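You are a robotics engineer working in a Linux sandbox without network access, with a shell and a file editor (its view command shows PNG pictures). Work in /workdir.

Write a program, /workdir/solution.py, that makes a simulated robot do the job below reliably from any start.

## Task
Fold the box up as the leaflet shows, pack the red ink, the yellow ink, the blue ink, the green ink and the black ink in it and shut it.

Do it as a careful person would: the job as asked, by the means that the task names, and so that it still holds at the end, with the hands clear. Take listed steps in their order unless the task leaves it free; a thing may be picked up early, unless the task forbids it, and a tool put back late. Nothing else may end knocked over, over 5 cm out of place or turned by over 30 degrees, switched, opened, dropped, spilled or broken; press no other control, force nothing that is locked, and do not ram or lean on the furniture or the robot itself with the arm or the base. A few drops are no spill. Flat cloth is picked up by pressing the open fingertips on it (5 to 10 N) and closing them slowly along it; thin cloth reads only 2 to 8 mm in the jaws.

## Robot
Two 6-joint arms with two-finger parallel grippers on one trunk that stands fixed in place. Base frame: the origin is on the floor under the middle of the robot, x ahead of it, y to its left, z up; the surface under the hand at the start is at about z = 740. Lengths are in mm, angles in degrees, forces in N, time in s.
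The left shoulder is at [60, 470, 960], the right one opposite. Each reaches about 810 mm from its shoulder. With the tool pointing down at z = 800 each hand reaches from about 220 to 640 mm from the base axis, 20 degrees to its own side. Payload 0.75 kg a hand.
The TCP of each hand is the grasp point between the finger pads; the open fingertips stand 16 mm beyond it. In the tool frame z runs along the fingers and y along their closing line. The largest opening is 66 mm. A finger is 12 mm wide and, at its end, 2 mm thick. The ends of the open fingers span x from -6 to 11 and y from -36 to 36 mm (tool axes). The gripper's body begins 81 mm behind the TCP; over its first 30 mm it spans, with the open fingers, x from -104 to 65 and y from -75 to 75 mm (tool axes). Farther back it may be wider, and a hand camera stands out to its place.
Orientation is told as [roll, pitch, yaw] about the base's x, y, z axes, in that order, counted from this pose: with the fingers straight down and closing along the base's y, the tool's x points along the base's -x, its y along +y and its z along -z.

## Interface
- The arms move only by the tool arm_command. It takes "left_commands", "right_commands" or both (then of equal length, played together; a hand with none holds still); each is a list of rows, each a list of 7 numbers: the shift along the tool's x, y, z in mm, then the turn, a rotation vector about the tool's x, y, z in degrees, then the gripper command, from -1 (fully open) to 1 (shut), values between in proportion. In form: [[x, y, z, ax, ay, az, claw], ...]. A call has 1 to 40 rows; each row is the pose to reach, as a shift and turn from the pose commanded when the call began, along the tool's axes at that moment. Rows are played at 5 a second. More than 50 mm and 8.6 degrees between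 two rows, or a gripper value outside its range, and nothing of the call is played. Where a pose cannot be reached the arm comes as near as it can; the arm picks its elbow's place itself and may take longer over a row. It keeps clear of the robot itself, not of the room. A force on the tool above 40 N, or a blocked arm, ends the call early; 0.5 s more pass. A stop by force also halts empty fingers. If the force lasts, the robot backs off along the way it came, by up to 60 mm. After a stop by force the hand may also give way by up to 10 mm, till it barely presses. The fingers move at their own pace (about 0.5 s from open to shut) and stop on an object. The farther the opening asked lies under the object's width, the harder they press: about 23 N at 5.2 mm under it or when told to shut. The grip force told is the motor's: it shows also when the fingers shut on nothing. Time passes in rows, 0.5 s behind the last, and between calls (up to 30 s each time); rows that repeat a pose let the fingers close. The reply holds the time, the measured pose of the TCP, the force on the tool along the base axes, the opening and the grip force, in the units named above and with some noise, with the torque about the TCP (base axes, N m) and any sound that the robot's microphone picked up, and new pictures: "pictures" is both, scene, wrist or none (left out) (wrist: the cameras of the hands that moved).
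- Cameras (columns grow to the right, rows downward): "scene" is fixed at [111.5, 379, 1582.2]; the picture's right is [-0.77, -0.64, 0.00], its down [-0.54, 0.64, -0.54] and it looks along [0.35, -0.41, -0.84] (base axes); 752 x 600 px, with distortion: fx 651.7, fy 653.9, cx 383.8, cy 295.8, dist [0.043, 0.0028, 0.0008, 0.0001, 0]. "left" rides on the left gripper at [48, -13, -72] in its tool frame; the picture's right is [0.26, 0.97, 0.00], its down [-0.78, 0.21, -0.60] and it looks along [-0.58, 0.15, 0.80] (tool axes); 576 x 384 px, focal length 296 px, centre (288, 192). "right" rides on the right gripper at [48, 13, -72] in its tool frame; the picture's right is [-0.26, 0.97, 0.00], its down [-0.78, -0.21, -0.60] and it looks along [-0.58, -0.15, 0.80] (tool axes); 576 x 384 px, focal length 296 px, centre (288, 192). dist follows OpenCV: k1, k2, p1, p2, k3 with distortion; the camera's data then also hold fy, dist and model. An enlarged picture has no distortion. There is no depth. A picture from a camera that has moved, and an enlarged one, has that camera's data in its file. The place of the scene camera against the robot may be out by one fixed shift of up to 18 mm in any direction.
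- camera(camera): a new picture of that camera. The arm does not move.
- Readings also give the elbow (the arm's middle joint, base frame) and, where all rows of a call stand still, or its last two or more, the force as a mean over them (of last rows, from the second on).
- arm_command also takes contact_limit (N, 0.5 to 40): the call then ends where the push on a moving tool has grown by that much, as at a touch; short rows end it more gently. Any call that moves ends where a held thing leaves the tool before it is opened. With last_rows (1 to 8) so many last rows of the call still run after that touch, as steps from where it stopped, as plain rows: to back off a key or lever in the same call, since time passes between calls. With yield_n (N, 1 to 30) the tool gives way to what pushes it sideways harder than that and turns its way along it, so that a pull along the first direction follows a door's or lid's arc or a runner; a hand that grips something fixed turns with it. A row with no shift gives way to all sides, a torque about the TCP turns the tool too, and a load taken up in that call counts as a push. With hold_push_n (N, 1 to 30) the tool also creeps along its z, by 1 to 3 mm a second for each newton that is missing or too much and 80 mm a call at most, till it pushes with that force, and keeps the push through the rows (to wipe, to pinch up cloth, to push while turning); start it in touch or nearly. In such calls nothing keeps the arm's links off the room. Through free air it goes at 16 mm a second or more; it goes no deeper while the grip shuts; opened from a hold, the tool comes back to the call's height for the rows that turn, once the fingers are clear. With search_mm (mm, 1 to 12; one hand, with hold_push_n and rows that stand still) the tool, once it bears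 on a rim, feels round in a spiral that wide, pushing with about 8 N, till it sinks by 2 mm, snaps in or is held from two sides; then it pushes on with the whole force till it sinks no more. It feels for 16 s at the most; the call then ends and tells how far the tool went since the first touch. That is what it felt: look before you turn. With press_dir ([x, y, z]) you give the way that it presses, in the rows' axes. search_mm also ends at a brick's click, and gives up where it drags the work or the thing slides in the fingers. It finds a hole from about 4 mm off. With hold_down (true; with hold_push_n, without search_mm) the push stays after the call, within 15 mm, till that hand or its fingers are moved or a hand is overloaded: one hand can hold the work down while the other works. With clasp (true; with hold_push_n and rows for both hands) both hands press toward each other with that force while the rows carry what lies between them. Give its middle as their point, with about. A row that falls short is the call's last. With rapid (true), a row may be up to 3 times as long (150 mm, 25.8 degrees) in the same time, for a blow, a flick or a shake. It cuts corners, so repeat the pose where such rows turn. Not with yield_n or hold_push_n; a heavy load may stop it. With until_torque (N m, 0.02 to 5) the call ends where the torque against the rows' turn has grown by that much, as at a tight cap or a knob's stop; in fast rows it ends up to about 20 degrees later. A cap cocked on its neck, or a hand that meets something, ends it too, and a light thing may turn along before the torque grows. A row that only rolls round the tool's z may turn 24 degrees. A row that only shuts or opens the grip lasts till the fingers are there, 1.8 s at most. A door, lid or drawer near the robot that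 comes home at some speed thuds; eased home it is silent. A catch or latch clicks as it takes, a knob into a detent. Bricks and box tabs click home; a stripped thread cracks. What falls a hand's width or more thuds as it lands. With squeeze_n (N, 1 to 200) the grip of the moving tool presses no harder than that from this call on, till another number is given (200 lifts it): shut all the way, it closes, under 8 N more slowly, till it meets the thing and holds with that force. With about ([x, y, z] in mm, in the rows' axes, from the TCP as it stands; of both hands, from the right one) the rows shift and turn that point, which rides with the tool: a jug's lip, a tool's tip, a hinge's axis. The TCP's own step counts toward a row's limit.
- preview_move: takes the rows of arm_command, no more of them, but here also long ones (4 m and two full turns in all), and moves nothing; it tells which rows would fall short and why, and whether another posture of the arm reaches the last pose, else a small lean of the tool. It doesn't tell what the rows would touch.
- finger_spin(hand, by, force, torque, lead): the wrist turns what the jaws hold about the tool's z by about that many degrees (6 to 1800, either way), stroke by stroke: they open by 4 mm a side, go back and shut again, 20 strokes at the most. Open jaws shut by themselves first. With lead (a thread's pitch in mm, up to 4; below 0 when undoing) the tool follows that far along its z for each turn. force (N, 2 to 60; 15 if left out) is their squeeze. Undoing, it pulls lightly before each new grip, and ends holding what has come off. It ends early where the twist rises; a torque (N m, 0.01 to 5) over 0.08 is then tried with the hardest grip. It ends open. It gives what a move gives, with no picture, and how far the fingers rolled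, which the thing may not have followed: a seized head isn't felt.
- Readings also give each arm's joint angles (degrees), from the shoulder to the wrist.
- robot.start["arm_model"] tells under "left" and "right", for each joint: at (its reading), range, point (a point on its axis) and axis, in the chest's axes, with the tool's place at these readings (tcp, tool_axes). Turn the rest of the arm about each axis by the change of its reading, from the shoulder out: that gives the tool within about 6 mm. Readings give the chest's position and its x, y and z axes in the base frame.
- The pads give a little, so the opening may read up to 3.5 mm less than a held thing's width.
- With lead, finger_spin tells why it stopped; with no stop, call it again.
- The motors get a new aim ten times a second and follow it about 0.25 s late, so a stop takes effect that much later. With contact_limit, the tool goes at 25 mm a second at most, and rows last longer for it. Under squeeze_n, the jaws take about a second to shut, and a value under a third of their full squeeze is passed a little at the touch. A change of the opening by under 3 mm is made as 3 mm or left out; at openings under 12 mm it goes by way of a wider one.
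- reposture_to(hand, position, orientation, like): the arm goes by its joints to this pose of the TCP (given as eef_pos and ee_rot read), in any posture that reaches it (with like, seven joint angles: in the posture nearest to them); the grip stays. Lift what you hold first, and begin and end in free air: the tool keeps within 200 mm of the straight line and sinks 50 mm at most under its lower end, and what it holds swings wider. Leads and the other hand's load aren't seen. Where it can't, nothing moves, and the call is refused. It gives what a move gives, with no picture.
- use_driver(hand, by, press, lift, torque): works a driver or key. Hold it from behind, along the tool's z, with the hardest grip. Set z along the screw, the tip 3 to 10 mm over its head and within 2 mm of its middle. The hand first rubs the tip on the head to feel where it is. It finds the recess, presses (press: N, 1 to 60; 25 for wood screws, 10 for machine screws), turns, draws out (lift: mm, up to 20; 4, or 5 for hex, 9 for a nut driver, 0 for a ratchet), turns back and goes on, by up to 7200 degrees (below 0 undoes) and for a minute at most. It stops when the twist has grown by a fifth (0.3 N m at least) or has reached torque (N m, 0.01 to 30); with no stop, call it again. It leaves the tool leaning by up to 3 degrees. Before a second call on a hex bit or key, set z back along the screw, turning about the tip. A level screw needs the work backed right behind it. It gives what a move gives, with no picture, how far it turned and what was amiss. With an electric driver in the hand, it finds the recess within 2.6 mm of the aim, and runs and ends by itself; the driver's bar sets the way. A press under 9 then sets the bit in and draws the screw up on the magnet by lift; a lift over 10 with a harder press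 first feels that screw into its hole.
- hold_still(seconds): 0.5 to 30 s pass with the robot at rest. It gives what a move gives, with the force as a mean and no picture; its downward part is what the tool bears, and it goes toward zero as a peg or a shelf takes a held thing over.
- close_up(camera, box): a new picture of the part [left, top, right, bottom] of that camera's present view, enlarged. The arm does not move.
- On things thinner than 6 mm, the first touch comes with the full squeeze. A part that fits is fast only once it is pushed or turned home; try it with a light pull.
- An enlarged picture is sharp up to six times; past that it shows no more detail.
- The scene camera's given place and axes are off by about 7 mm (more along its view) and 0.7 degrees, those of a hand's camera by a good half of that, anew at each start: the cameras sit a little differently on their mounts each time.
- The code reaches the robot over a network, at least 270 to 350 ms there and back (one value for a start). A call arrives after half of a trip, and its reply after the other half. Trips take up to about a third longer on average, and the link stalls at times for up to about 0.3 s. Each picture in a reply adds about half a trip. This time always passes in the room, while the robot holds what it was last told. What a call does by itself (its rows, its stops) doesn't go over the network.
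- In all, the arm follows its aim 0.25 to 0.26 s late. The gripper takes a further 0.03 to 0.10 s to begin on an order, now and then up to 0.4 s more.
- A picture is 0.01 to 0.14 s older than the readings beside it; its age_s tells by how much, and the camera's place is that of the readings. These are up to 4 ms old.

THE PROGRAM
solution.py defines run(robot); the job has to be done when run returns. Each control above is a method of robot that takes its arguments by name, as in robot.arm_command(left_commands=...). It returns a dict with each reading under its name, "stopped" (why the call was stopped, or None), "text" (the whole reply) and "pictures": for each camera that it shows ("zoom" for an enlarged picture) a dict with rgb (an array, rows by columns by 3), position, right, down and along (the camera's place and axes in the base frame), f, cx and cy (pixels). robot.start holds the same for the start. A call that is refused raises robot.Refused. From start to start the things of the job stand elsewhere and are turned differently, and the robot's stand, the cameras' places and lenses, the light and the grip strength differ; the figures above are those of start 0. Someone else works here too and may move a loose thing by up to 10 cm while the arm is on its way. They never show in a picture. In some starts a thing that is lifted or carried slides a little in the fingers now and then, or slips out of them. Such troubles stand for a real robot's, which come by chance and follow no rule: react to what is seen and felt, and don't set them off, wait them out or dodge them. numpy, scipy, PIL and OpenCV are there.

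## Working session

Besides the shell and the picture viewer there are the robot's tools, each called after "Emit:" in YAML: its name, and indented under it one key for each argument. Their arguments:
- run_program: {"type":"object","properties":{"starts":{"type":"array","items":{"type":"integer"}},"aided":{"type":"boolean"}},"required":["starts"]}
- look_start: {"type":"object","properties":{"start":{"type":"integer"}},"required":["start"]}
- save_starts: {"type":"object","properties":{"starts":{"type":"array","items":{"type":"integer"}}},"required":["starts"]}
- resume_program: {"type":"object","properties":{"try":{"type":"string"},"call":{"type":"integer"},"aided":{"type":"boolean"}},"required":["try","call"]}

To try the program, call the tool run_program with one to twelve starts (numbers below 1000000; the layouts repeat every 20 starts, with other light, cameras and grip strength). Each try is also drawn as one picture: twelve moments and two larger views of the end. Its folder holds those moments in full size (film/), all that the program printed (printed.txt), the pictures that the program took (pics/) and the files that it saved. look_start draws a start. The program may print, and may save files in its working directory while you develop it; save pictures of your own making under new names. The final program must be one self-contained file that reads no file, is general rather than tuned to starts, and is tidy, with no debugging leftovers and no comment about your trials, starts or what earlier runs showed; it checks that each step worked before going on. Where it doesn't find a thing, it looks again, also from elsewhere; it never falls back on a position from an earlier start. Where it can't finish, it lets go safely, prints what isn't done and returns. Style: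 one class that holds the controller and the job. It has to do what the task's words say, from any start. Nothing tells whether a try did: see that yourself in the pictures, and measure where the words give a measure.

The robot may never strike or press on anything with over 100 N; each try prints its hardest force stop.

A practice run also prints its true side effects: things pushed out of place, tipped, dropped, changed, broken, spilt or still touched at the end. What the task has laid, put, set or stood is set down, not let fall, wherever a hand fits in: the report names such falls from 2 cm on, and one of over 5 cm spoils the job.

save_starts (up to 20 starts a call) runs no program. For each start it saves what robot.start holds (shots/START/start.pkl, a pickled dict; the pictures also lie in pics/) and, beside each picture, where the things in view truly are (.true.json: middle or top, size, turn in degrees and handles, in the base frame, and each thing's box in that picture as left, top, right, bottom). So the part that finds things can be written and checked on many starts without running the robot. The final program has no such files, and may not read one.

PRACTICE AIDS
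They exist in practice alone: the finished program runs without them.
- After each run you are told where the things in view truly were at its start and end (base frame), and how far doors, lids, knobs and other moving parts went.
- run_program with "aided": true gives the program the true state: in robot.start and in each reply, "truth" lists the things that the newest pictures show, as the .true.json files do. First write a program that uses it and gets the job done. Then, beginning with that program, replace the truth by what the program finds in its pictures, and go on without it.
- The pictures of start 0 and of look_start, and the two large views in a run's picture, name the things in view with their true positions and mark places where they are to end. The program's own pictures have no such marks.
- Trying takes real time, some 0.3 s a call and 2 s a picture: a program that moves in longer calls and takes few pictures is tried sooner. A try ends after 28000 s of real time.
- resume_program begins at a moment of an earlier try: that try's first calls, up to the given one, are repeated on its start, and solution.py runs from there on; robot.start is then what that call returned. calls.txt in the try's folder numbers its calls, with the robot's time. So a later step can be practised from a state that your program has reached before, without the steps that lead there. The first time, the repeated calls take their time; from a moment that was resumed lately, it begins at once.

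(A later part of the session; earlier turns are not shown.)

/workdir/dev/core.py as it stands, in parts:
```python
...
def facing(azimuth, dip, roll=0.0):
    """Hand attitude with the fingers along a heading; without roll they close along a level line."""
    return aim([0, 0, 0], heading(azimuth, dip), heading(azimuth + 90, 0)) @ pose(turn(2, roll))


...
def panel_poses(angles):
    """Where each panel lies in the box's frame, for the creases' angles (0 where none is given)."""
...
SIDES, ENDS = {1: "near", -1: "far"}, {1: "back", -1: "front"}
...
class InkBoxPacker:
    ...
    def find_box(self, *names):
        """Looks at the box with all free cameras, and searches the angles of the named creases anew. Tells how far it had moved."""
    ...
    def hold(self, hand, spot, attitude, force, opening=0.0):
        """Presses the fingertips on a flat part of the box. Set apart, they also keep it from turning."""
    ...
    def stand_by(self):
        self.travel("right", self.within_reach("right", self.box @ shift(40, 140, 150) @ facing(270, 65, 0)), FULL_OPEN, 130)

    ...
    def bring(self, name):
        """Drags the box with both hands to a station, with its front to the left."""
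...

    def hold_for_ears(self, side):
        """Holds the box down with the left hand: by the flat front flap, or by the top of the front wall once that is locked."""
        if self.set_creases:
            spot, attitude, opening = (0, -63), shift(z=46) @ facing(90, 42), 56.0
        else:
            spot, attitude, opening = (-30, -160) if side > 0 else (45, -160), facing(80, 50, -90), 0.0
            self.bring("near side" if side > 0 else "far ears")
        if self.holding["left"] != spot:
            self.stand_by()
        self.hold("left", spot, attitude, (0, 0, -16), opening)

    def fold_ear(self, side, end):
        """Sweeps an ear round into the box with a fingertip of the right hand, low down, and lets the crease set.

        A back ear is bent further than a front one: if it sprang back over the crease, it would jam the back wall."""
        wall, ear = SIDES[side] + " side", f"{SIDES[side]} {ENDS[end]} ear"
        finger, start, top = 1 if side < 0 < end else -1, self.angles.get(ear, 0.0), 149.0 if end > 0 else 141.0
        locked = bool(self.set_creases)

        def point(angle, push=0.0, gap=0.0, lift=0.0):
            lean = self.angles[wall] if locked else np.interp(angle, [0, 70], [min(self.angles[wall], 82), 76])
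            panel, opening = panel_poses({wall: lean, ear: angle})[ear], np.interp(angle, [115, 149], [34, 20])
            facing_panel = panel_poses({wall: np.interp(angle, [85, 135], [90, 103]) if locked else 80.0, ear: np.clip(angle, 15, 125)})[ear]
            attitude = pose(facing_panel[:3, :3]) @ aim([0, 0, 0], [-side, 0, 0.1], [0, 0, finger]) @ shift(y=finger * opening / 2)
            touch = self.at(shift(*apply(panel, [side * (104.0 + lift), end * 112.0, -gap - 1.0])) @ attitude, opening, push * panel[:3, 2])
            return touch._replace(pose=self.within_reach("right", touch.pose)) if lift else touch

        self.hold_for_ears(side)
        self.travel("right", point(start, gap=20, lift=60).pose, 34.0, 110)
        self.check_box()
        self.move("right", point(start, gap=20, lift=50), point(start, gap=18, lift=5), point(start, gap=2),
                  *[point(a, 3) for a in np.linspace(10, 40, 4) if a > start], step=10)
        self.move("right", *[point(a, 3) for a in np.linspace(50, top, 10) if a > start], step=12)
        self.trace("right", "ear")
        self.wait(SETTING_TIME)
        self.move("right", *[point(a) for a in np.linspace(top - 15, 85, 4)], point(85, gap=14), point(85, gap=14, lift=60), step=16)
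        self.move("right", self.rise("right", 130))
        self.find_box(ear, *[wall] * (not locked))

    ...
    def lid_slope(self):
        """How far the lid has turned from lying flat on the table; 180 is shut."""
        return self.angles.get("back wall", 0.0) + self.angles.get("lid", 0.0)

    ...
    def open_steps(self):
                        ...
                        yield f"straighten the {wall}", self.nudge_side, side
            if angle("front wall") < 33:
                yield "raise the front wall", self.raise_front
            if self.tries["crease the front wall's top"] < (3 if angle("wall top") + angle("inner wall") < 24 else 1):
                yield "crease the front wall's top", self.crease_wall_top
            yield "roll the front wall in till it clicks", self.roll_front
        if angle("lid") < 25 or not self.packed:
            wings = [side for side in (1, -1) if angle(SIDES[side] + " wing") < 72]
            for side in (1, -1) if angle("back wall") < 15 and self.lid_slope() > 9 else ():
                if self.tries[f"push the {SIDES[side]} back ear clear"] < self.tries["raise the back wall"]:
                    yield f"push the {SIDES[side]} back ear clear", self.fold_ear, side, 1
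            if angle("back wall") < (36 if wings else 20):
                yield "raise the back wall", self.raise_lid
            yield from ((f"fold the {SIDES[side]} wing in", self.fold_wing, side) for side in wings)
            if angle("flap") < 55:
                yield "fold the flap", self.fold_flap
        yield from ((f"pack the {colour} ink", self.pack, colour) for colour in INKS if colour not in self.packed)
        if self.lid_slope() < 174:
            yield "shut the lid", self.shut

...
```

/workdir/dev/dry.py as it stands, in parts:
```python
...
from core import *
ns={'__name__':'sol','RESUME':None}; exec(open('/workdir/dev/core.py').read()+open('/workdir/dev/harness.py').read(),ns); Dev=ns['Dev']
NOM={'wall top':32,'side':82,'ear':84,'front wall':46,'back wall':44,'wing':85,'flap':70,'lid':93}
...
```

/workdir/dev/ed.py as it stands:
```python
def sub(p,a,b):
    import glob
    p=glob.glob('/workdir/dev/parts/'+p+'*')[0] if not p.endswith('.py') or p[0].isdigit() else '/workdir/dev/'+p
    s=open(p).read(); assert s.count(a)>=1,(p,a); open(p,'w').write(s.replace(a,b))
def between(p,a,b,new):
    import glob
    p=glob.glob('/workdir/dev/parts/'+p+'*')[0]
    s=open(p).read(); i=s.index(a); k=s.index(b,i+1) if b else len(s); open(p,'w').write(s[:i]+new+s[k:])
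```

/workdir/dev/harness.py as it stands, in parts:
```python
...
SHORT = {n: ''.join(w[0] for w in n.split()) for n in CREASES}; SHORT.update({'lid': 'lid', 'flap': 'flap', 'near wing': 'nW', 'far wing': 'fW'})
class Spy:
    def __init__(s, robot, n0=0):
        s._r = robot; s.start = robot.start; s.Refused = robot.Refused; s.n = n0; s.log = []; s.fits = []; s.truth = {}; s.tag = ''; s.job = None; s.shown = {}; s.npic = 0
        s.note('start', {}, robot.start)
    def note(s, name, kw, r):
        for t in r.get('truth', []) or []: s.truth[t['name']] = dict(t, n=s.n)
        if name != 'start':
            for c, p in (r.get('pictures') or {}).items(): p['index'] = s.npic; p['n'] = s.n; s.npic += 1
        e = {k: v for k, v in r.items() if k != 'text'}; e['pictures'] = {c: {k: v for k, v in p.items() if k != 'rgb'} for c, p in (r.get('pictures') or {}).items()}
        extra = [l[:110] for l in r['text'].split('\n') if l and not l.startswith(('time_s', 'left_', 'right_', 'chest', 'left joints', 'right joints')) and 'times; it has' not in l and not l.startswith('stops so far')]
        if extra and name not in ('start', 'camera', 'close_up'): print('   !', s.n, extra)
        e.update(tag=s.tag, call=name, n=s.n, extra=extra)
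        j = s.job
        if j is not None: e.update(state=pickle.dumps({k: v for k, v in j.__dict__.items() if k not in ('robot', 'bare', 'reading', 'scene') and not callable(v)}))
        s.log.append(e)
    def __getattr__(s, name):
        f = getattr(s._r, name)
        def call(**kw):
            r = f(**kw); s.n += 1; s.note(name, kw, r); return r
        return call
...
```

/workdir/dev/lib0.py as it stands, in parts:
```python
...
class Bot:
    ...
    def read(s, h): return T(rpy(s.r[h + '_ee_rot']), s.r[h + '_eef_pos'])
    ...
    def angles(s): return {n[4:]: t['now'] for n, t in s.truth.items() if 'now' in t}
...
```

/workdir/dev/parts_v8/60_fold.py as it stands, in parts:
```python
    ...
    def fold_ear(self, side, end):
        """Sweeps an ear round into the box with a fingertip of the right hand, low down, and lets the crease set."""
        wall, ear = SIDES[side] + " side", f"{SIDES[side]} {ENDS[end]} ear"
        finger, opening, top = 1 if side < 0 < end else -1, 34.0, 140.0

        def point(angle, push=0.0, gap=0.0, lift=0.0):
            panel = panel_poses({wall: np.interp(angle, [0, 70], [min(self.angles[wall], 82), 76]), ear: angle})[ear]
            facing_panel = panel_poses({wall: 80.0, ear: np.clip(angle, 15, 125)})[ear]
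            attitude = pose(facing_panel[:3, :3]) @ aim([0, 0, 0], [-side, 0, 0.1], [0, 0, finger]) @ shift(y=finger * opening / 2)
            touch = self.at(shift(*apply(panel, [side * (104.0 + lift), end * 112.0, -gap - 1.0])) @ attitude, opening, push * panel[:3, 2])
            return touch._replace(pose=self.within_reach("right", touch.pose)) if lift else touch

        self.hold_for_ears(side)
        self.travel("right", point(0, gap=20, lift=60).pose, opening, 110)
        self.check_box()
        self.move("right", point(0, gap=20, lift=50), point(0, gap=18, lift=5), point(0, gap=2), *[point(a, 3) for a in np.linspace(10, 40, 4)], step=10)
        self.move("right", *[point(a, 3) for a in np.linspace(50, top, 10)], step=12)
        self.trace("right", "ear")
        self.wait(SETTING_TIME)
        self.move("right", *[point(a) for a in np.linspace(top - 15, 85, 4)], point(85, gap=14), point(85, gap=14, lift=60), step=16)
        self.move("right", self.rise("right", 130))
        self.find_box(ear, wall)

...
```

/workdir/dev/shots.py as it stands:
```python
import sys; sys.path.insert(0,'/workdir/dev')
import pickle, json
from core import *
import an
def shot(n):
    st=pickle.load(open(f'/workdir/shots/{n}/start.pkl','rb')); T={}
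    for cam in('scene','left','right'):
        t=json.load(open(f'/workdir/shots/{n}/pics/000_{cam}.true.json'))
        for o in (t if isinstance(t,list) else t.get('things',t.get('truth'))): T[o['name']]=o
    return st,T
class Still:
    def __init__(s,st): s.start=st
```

```bash
cd /workdir/dev; cat > /tmp/e.py <<'EOF'
from ed import *
between('60','    def hold_for_ears','    def fold_ear','''    def hold_for_ears(self, side):
        spot = (-30, -160) if side > 0 else (45, -160)
        self.bring("near side" if side > 0 else "far ears")
        if self.holding["left"] != spot:
            self.stand_by()
        self.hold("left", spot, facing(80, 50, -90), (0, 0, -16))

''')
sub('60','''        locked = bool(self.set_creases)
''','')
sub('60','''            lean = self.angles[wall] if locked else np.interp(angle, [0, 70], [min(self.angles[wall], 82), 76])
            panel, opening = panel_poses({wall: lean, ear: angle})[ear], np.interp(angle, [115, 149], [34, 20])
            facing_panel = panel_poses({wall: np.interp(angle, [85, 135], [90, 103]) if locked else 80.0, ear: np.clip(angle, 15, 125)})[ear]
''','''            panel = panel_poses({wall: np.interp(angle, [0, 70], [min(self.angles[wall], 82), 76]), ear: angle})[ear]
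            facing_panel, opening = panel_poses({wall: 80.0, ear: np.clip(angle, 15, 125)})[ear], np.interp(angle, [120, 149], [34, 20])
''')
sub('60','self.find_box(ear, *[wall] * (not locked))','self.find_box(ear, wall)')
sub('60','149.0 if end > 0 else 141.0','149.0 if end > 0 else 140.0')
sub('90','''            for side in (1, -1) if angle("back wall") < 15 and self.lid_slope() > 9 else ():
                if self.tries[f"push the {SIDES[side]} back ear clear"] < self.tries["raise the back wall"]:
                    yield f"push the {SIDES[side]} back ear clear", self.fold_ear, side, 1
''','')
EOF
PYTHONPATH=. python /tmp/e.py; cd ..; grep -h "^==.*\(further\|straighten\)" runs/061_*/printed.txt | cut -d' ' -f4- | sort | uniq -c; ./cmp 61 'side up|further|straighten' 'top|nudged|s:' 100 | head -90
```

```text
     12 straighten the far side
     12 straighten the near side
100: 110 top [-22   2  26] F [12  4  7] fs=136 fbe=-3 ffe=-3 d(0 1 0) 
100: 116 see q0.79 (364 -180 176) fs:82 e(1 -0 -1)  | fs=82
100: 147 top [-13  -3  20] F [11  6 13] ns=136 d(-7 -1 3) 
100: 153 see q0.97 (425 -180 180) ns:82 e(2 -1 -1)  | ns=83
100: 196 nudged [60 -1 45] F [9 7 3] ns=92 d(-0 0 1) 
100: 201 see q0.98 (425 -180 180) ns:83 e(1 -0 -1)  | ns=84
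100: 275 nudged [-58  -1  42] F [-13  -5  -4] fs=92 d(-1 2 1) 
100: 280 see q0.92 (356 -206 181) fs:82 e(2 -1 -0)  | fs=82
102: 162 top [-21   3  26] F [10  4  7] fs=136 ffe=-3 fbe=-3 d(2 1 -1) 
102: 169 see q0.73 (369 -185 176) fs:81 e(-0 0 -0)  | fs=82
102: 200 top [-13  -3  20] F [ 8  5 12] ns=135 d(-7 -2 3) 
102: 206 see q0.96 (421 -180 180) ns:82 e(1 -1 -0)  | ns=82
102: 249 nudged [59  0 43] F [9 7 4] ns=92 d(0 -0 -1) 
102: 254 see q0.99 (421 -181 180) ns:83 e(0 -0 1)  | ns=83
102: 327 nudged [-61  -1  43] F [-12  -6  -4] fs=92 d(0 -0 0) 
102: 332 see q0.91 (358 -206 181) fs:82 e(-0 0 -0)  | fs=82
104: 107 top [-21   3  24] F [12  6  7] fs=136 d(0 0 -1) 
104: 113 see q0.94 (366 -184 178) fs:81 e(0 0 0)  | fs=82
104: 144 top [-15  -3  20] F [12  6 12] ns=136 d(-5 0 3) 
104: 150 see q0.98 (422 -179 180) ns:83 e(0 0 0)  | ns=84
104: 193 nudged [59  2 44] F [9 7 3] ns=92 d(-1 -0 -0) 
104: 198 see q0.96 (422 -179 180) ns:84 e(0 0 0)  | ns=84
104: 271 nudged [-59   0  42] F [-15  -6  -4] fs=92 d(-0 -0 -0) 
104: 276 see q0.98 (362 -204 181) fs:82 e(1 0 -0)  | fs=82
106: 107 top [-20   5  22] F [12  5  7] fs=136 ffe=-3 fbe=-3 d(2 2 -1) 
106: 113 see q0.92 (360 -181 177) fs:81 e(-0 -3 0)  | fs=82
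106: 144 top [-19  -2  20] F [11  5 14] ns=137 nfe=-4 nbe=-4 d(-3 1 1) 
106: 150 see q0.99 (418 -182 179) ns:84 e(-0 -1 1)  | ns=85
106: 193 nudged [58 -1 43] F [8 6 2] ns=92 d(1 1 -1) 
106: 198 see q0.99 (418 -182 179) ns:86 e(-1 -1 1)  | ns=85
106: 312 nudged [-60  -2  43] F [-12  -6  -4] fs=92 d(1 0 -1) 
106: 317 see q0.97 (357 -204 179) fs:82 e(-0 -1 0)  | fs=82
107: 113 top [-23   2  26] F [10  4  7] fs=137 ffe=-4 fbe=-4 d(0 1 -1) 
107: 119 see q0.77 (368 -187 184) fs:82 e(-1 0 -0)  | fs=82 ffe=-1 fbe=-1
107: 150 top [-16  -2  21] F [ 9  3 14] ns=136 d(-6 -0 2) 
107: 156 see q0.97 (429 -176 187) ns:83 e(1 -1 1)  | ns=83
107: 229 nudged [59  0 44] F [8 7 2] ns=92 d(0 1 -1) 
107: 234 see q0.98 (428 -177 181) ns:83 e(-0 -1 1)  | ns=84
107: 307 nudged [-59  -2  43] F [-10  -5  -4] fs=92 d(-0 0 -1) 
107: 312 see q0.90 (362 -205 182) fs:82 e(1 0 1)  | fs=82
108: 128 top [-22   2  26] F [12  6  6] fs=136 d(1 -0 -1) 
108: 135 see q0.73 (364 -181 180) fs:81 e(-0 -0 -0)  | fs=81
108: 166 top [-15  -2  21] F [10  4 11] ns=136 d(-6 -1 3) 
108: 172 see q0.97 (420 -181 181) ns:82 e(1 0 0)  | ns=83
108: 215 nudged [59  1 44] F [9 7 3] ns=92 d(1 0 -0) 
108: 220 see q0.97 (420 -181 181) ns:83 e(-1 -0 0)  | ns=83
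108: 293 nudged [-60  -1  43] F [-12  -6  -3] fs=90 d(-0 0 0) 
108: 298 see q0.89 (360 -206 181) fs:81 e(1 1 0)  | fs=82
111: 105 top [-21   1  25] F [11  4  6] ffe=-4 fs=137 fbe=-4 d(1 0 -1) 
111: 111 see q0.93 (363 -178 181) fs:82 e(0 0 1)  | ffe=-1 fs=82 fbe=-1
111: 142 top [-17  -3  21] F [11  4 15] nfe=-3 ns=137 nbe=-3 d(-5 -1 3) 
111: 148 see q0.95 (422 -178 184) ns:83 e(0 0 -0)  | nfe=-0 ns=84 nbe=-1
111: 191 nudged [60 -1 44] F [11  6  4] ns=92 d(0 0 0) 
111: 196 see q0.97 (422 -179 184) ns:84 e(-0 -1 -0)  | ns=85
111: 269 nudged [-61  -1  43] F [-12  -6  -4] fs=92 d(1 0 -1) 
111: 274 see q0.98 (364 -202 182) fs:82 e(0 -0 1)  | fs=83
112: 188 top [-22   3  24] F [11  7  7] fs=136 fbe=-3 ffe=-3 d(-0 -1 -2) 
112: 194 see q0.89 (371 -183 175) fs:81 e(0 1 1)  | fs=82
112: 225 top [-19   4  16] F [7 4 3]  d(-3 -1 1) 
112: 231 see q0.90 (419 -179 178) ns:1 e(-0 1 1)  | 
112: 245 top [-19   1  21] F [11  6 16] nfe=-4 ns=138 nbe=-4 d(-2 -1 1) 
112: 251 see q0.94 (420 -179 179) ns:85 e(0 1 0)  | ns=85
112: 294 nudged [58  2 45] F [9 8 3] ns=92 d(2 -1 -1) 
112: 299 see q0.97 (421 -179 179) ns:86 e(-1 0 1)  | ns=86
112: 374 nudged [-61   1  45] F [-12  -6  -2] fs=90 d(0 -1 -0) 
112: 379 see q0.99 (362 -203 180) fs:82 e(-0 1 0)  | fs=82
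113: 143 top [-22   3  23] F [11  5  7] fbe=-3 fs=136 ffe=-3 d(1 1 -0) 
113: 149 see q0.91 (359 -186 179) fs:82 e(-0 -1 -1)  | fs=82
113: 180 top [-19   0  20] F [11  7 14] nbe=-3 ns=137 nfe=-3 d(-3 -1 2) 
113: 186 see q0.95 (422 -179 180) ns:84 e(-0 0 0)  | nbe=-1 ns=84 nfe=-0
113: 229 nudged [58  0 44] F [8 6 2] ns=92 d(0 -0 -0) 
113: 234 see q0.95 (422 -181 180) ns:84 e(-1 0 0)  | ns=84
113: 308 nudged [-58   0  43] F [-13  -6  -4] fs=92 d(-0 -0 0) 
113: 313 see q0.98 (358 -206 181) fs:81 e(1 -1 -0)  | fs=82
115: 161 top [-22   2  24] F [12  6  7] fbe=-3 fs=136 ffe=-3 d(1 -0 -1) 
115: 167 see q0.92 (357 -186 179) fs:81 e(1 -1 -0)  | fs=82
115: 198 top [-17   1  20] F [13  6 16] nbe=-4 ns=138 nfe=-4 d(-4 -0 1) 
115: 204 see q0.94 (424 -174 184) ns:84 e(0 -0 1)  | nbe=-7 ns=85 nfe=-7
115: 247 nudged [59  1 44] F [9 8 3] ns=92 d(0 -0 -1) 
115: 252 see q0.96 (425 -174 184) ns:86 e(-0 -1 1)  | ns=86
115: 326 nudged [-60  -1  43] F [-13  -6  -3] fs=92 d(0 -0 -0) 
115: 331 see q0.98 (365 -202 181) fs:82 e(0 -0 -0)  | fs=82
116: 151 top [-23   2  25] F [12  5  6] ffe=-3 fs=137 fbe=-3 d(-0 -0 -2) 
116: 157 see q0.76 (363 -186 183) fs:81 e(-0 0 1)  | fs=82
116: 188 top [-21   3  15] F [7 5 4] ns=3 d(-2 0 1) 
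116: 194 see q0.91 (419 -180 181) ns:4 e(0 -0 1)  | 
116: 208 top [-17  -1  21] F [ 9  5 12] ns=135 d(-6 0 2) 
116: 214 see q0.97 (423 -180 183) ns:82 e(1 -1 1)  | ns=83
116: 257 nudged [59  0 46] F [8 7 2] ns=92 d(-1 1 -1) 
116: 262 see q0.98 (423 -181 183) ns:84 e(1 -1 1)  | ns=84
```

```bash
cd /workdir/dev; python - <<'EOF'
s=open('harness.py').read()
s=s.replace("class Spy:","""import builtins
def print(*a):
    t=' '.join(map(str,a))
    with open('trace.txt','a') as f: f.write(t+'\\n')
    if t.startswith(('Trying','Stopped','END','Traceback')): builtins.print(t[:300])
class Spy:""",1)
open('harness.py','w').write(s)
EOF
cat ../cmp ../pr; sed -i 's/printed.txt/trace.txt/g' ../cmp ../pr; python build.py dev; python dry.py 4,13 | tail
```

```text
#!/bin/bash
# cmp RUN 'step regex' 'line regex'
for d in /workdir/runs/$(printf %03d $1)_start*; do s=${d##*start}; awk -v s=$s -v a="$2" -v b="$3" '/^==/{p=($0~a); next} p&&$0~b{sub(/^ +/,""); print s": "$0}' $d/printed.txt | cut -c1-${4:-150}; done
#!/bin/bash
r=${1%_*}; s=${1#*_}; [ "$r" = "$1" ] && s='*'
d=$(ls -d /workdir/runs/$(printf %03d $r)_start$s | head -1); grep -v '^\.\.\.\.' $d/printed.txt | grep -v '^$' | cut -c1-${2:-200}
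# 4 time 1229 [] [' black left 0.0 [390.  72. 747.] [366.  -81.1 750. ] [ 0.2 -0.3 -0.9]']
    fold the near front ear in hands=16[56,-92,23]
    crease the front wall's top hands=16[0,-66,7]
    roll the front wall in till it clicks hands=19[44,-95,131]
    raise the back wall rlow=20[0,261,13]
# 13 time 1276 [] [' green right 2.2 [549.  -3. 747.] [407.2 -53.8 750. ] [ 0.3  0.4 -0.9]', ' black right 3.7 [347.  57. 747.] [366.  -81.1 750. ] [ 0.1  0.2 -1. ]']
    fold the near front ear in hands=16[56,-92,23]
    crease the front wall's top hands=16[0,-66,7]
    roll the front wall in till it clicks hands=19[44,-95,131]
    raise the back wall rlow=20[0,261,13]
```

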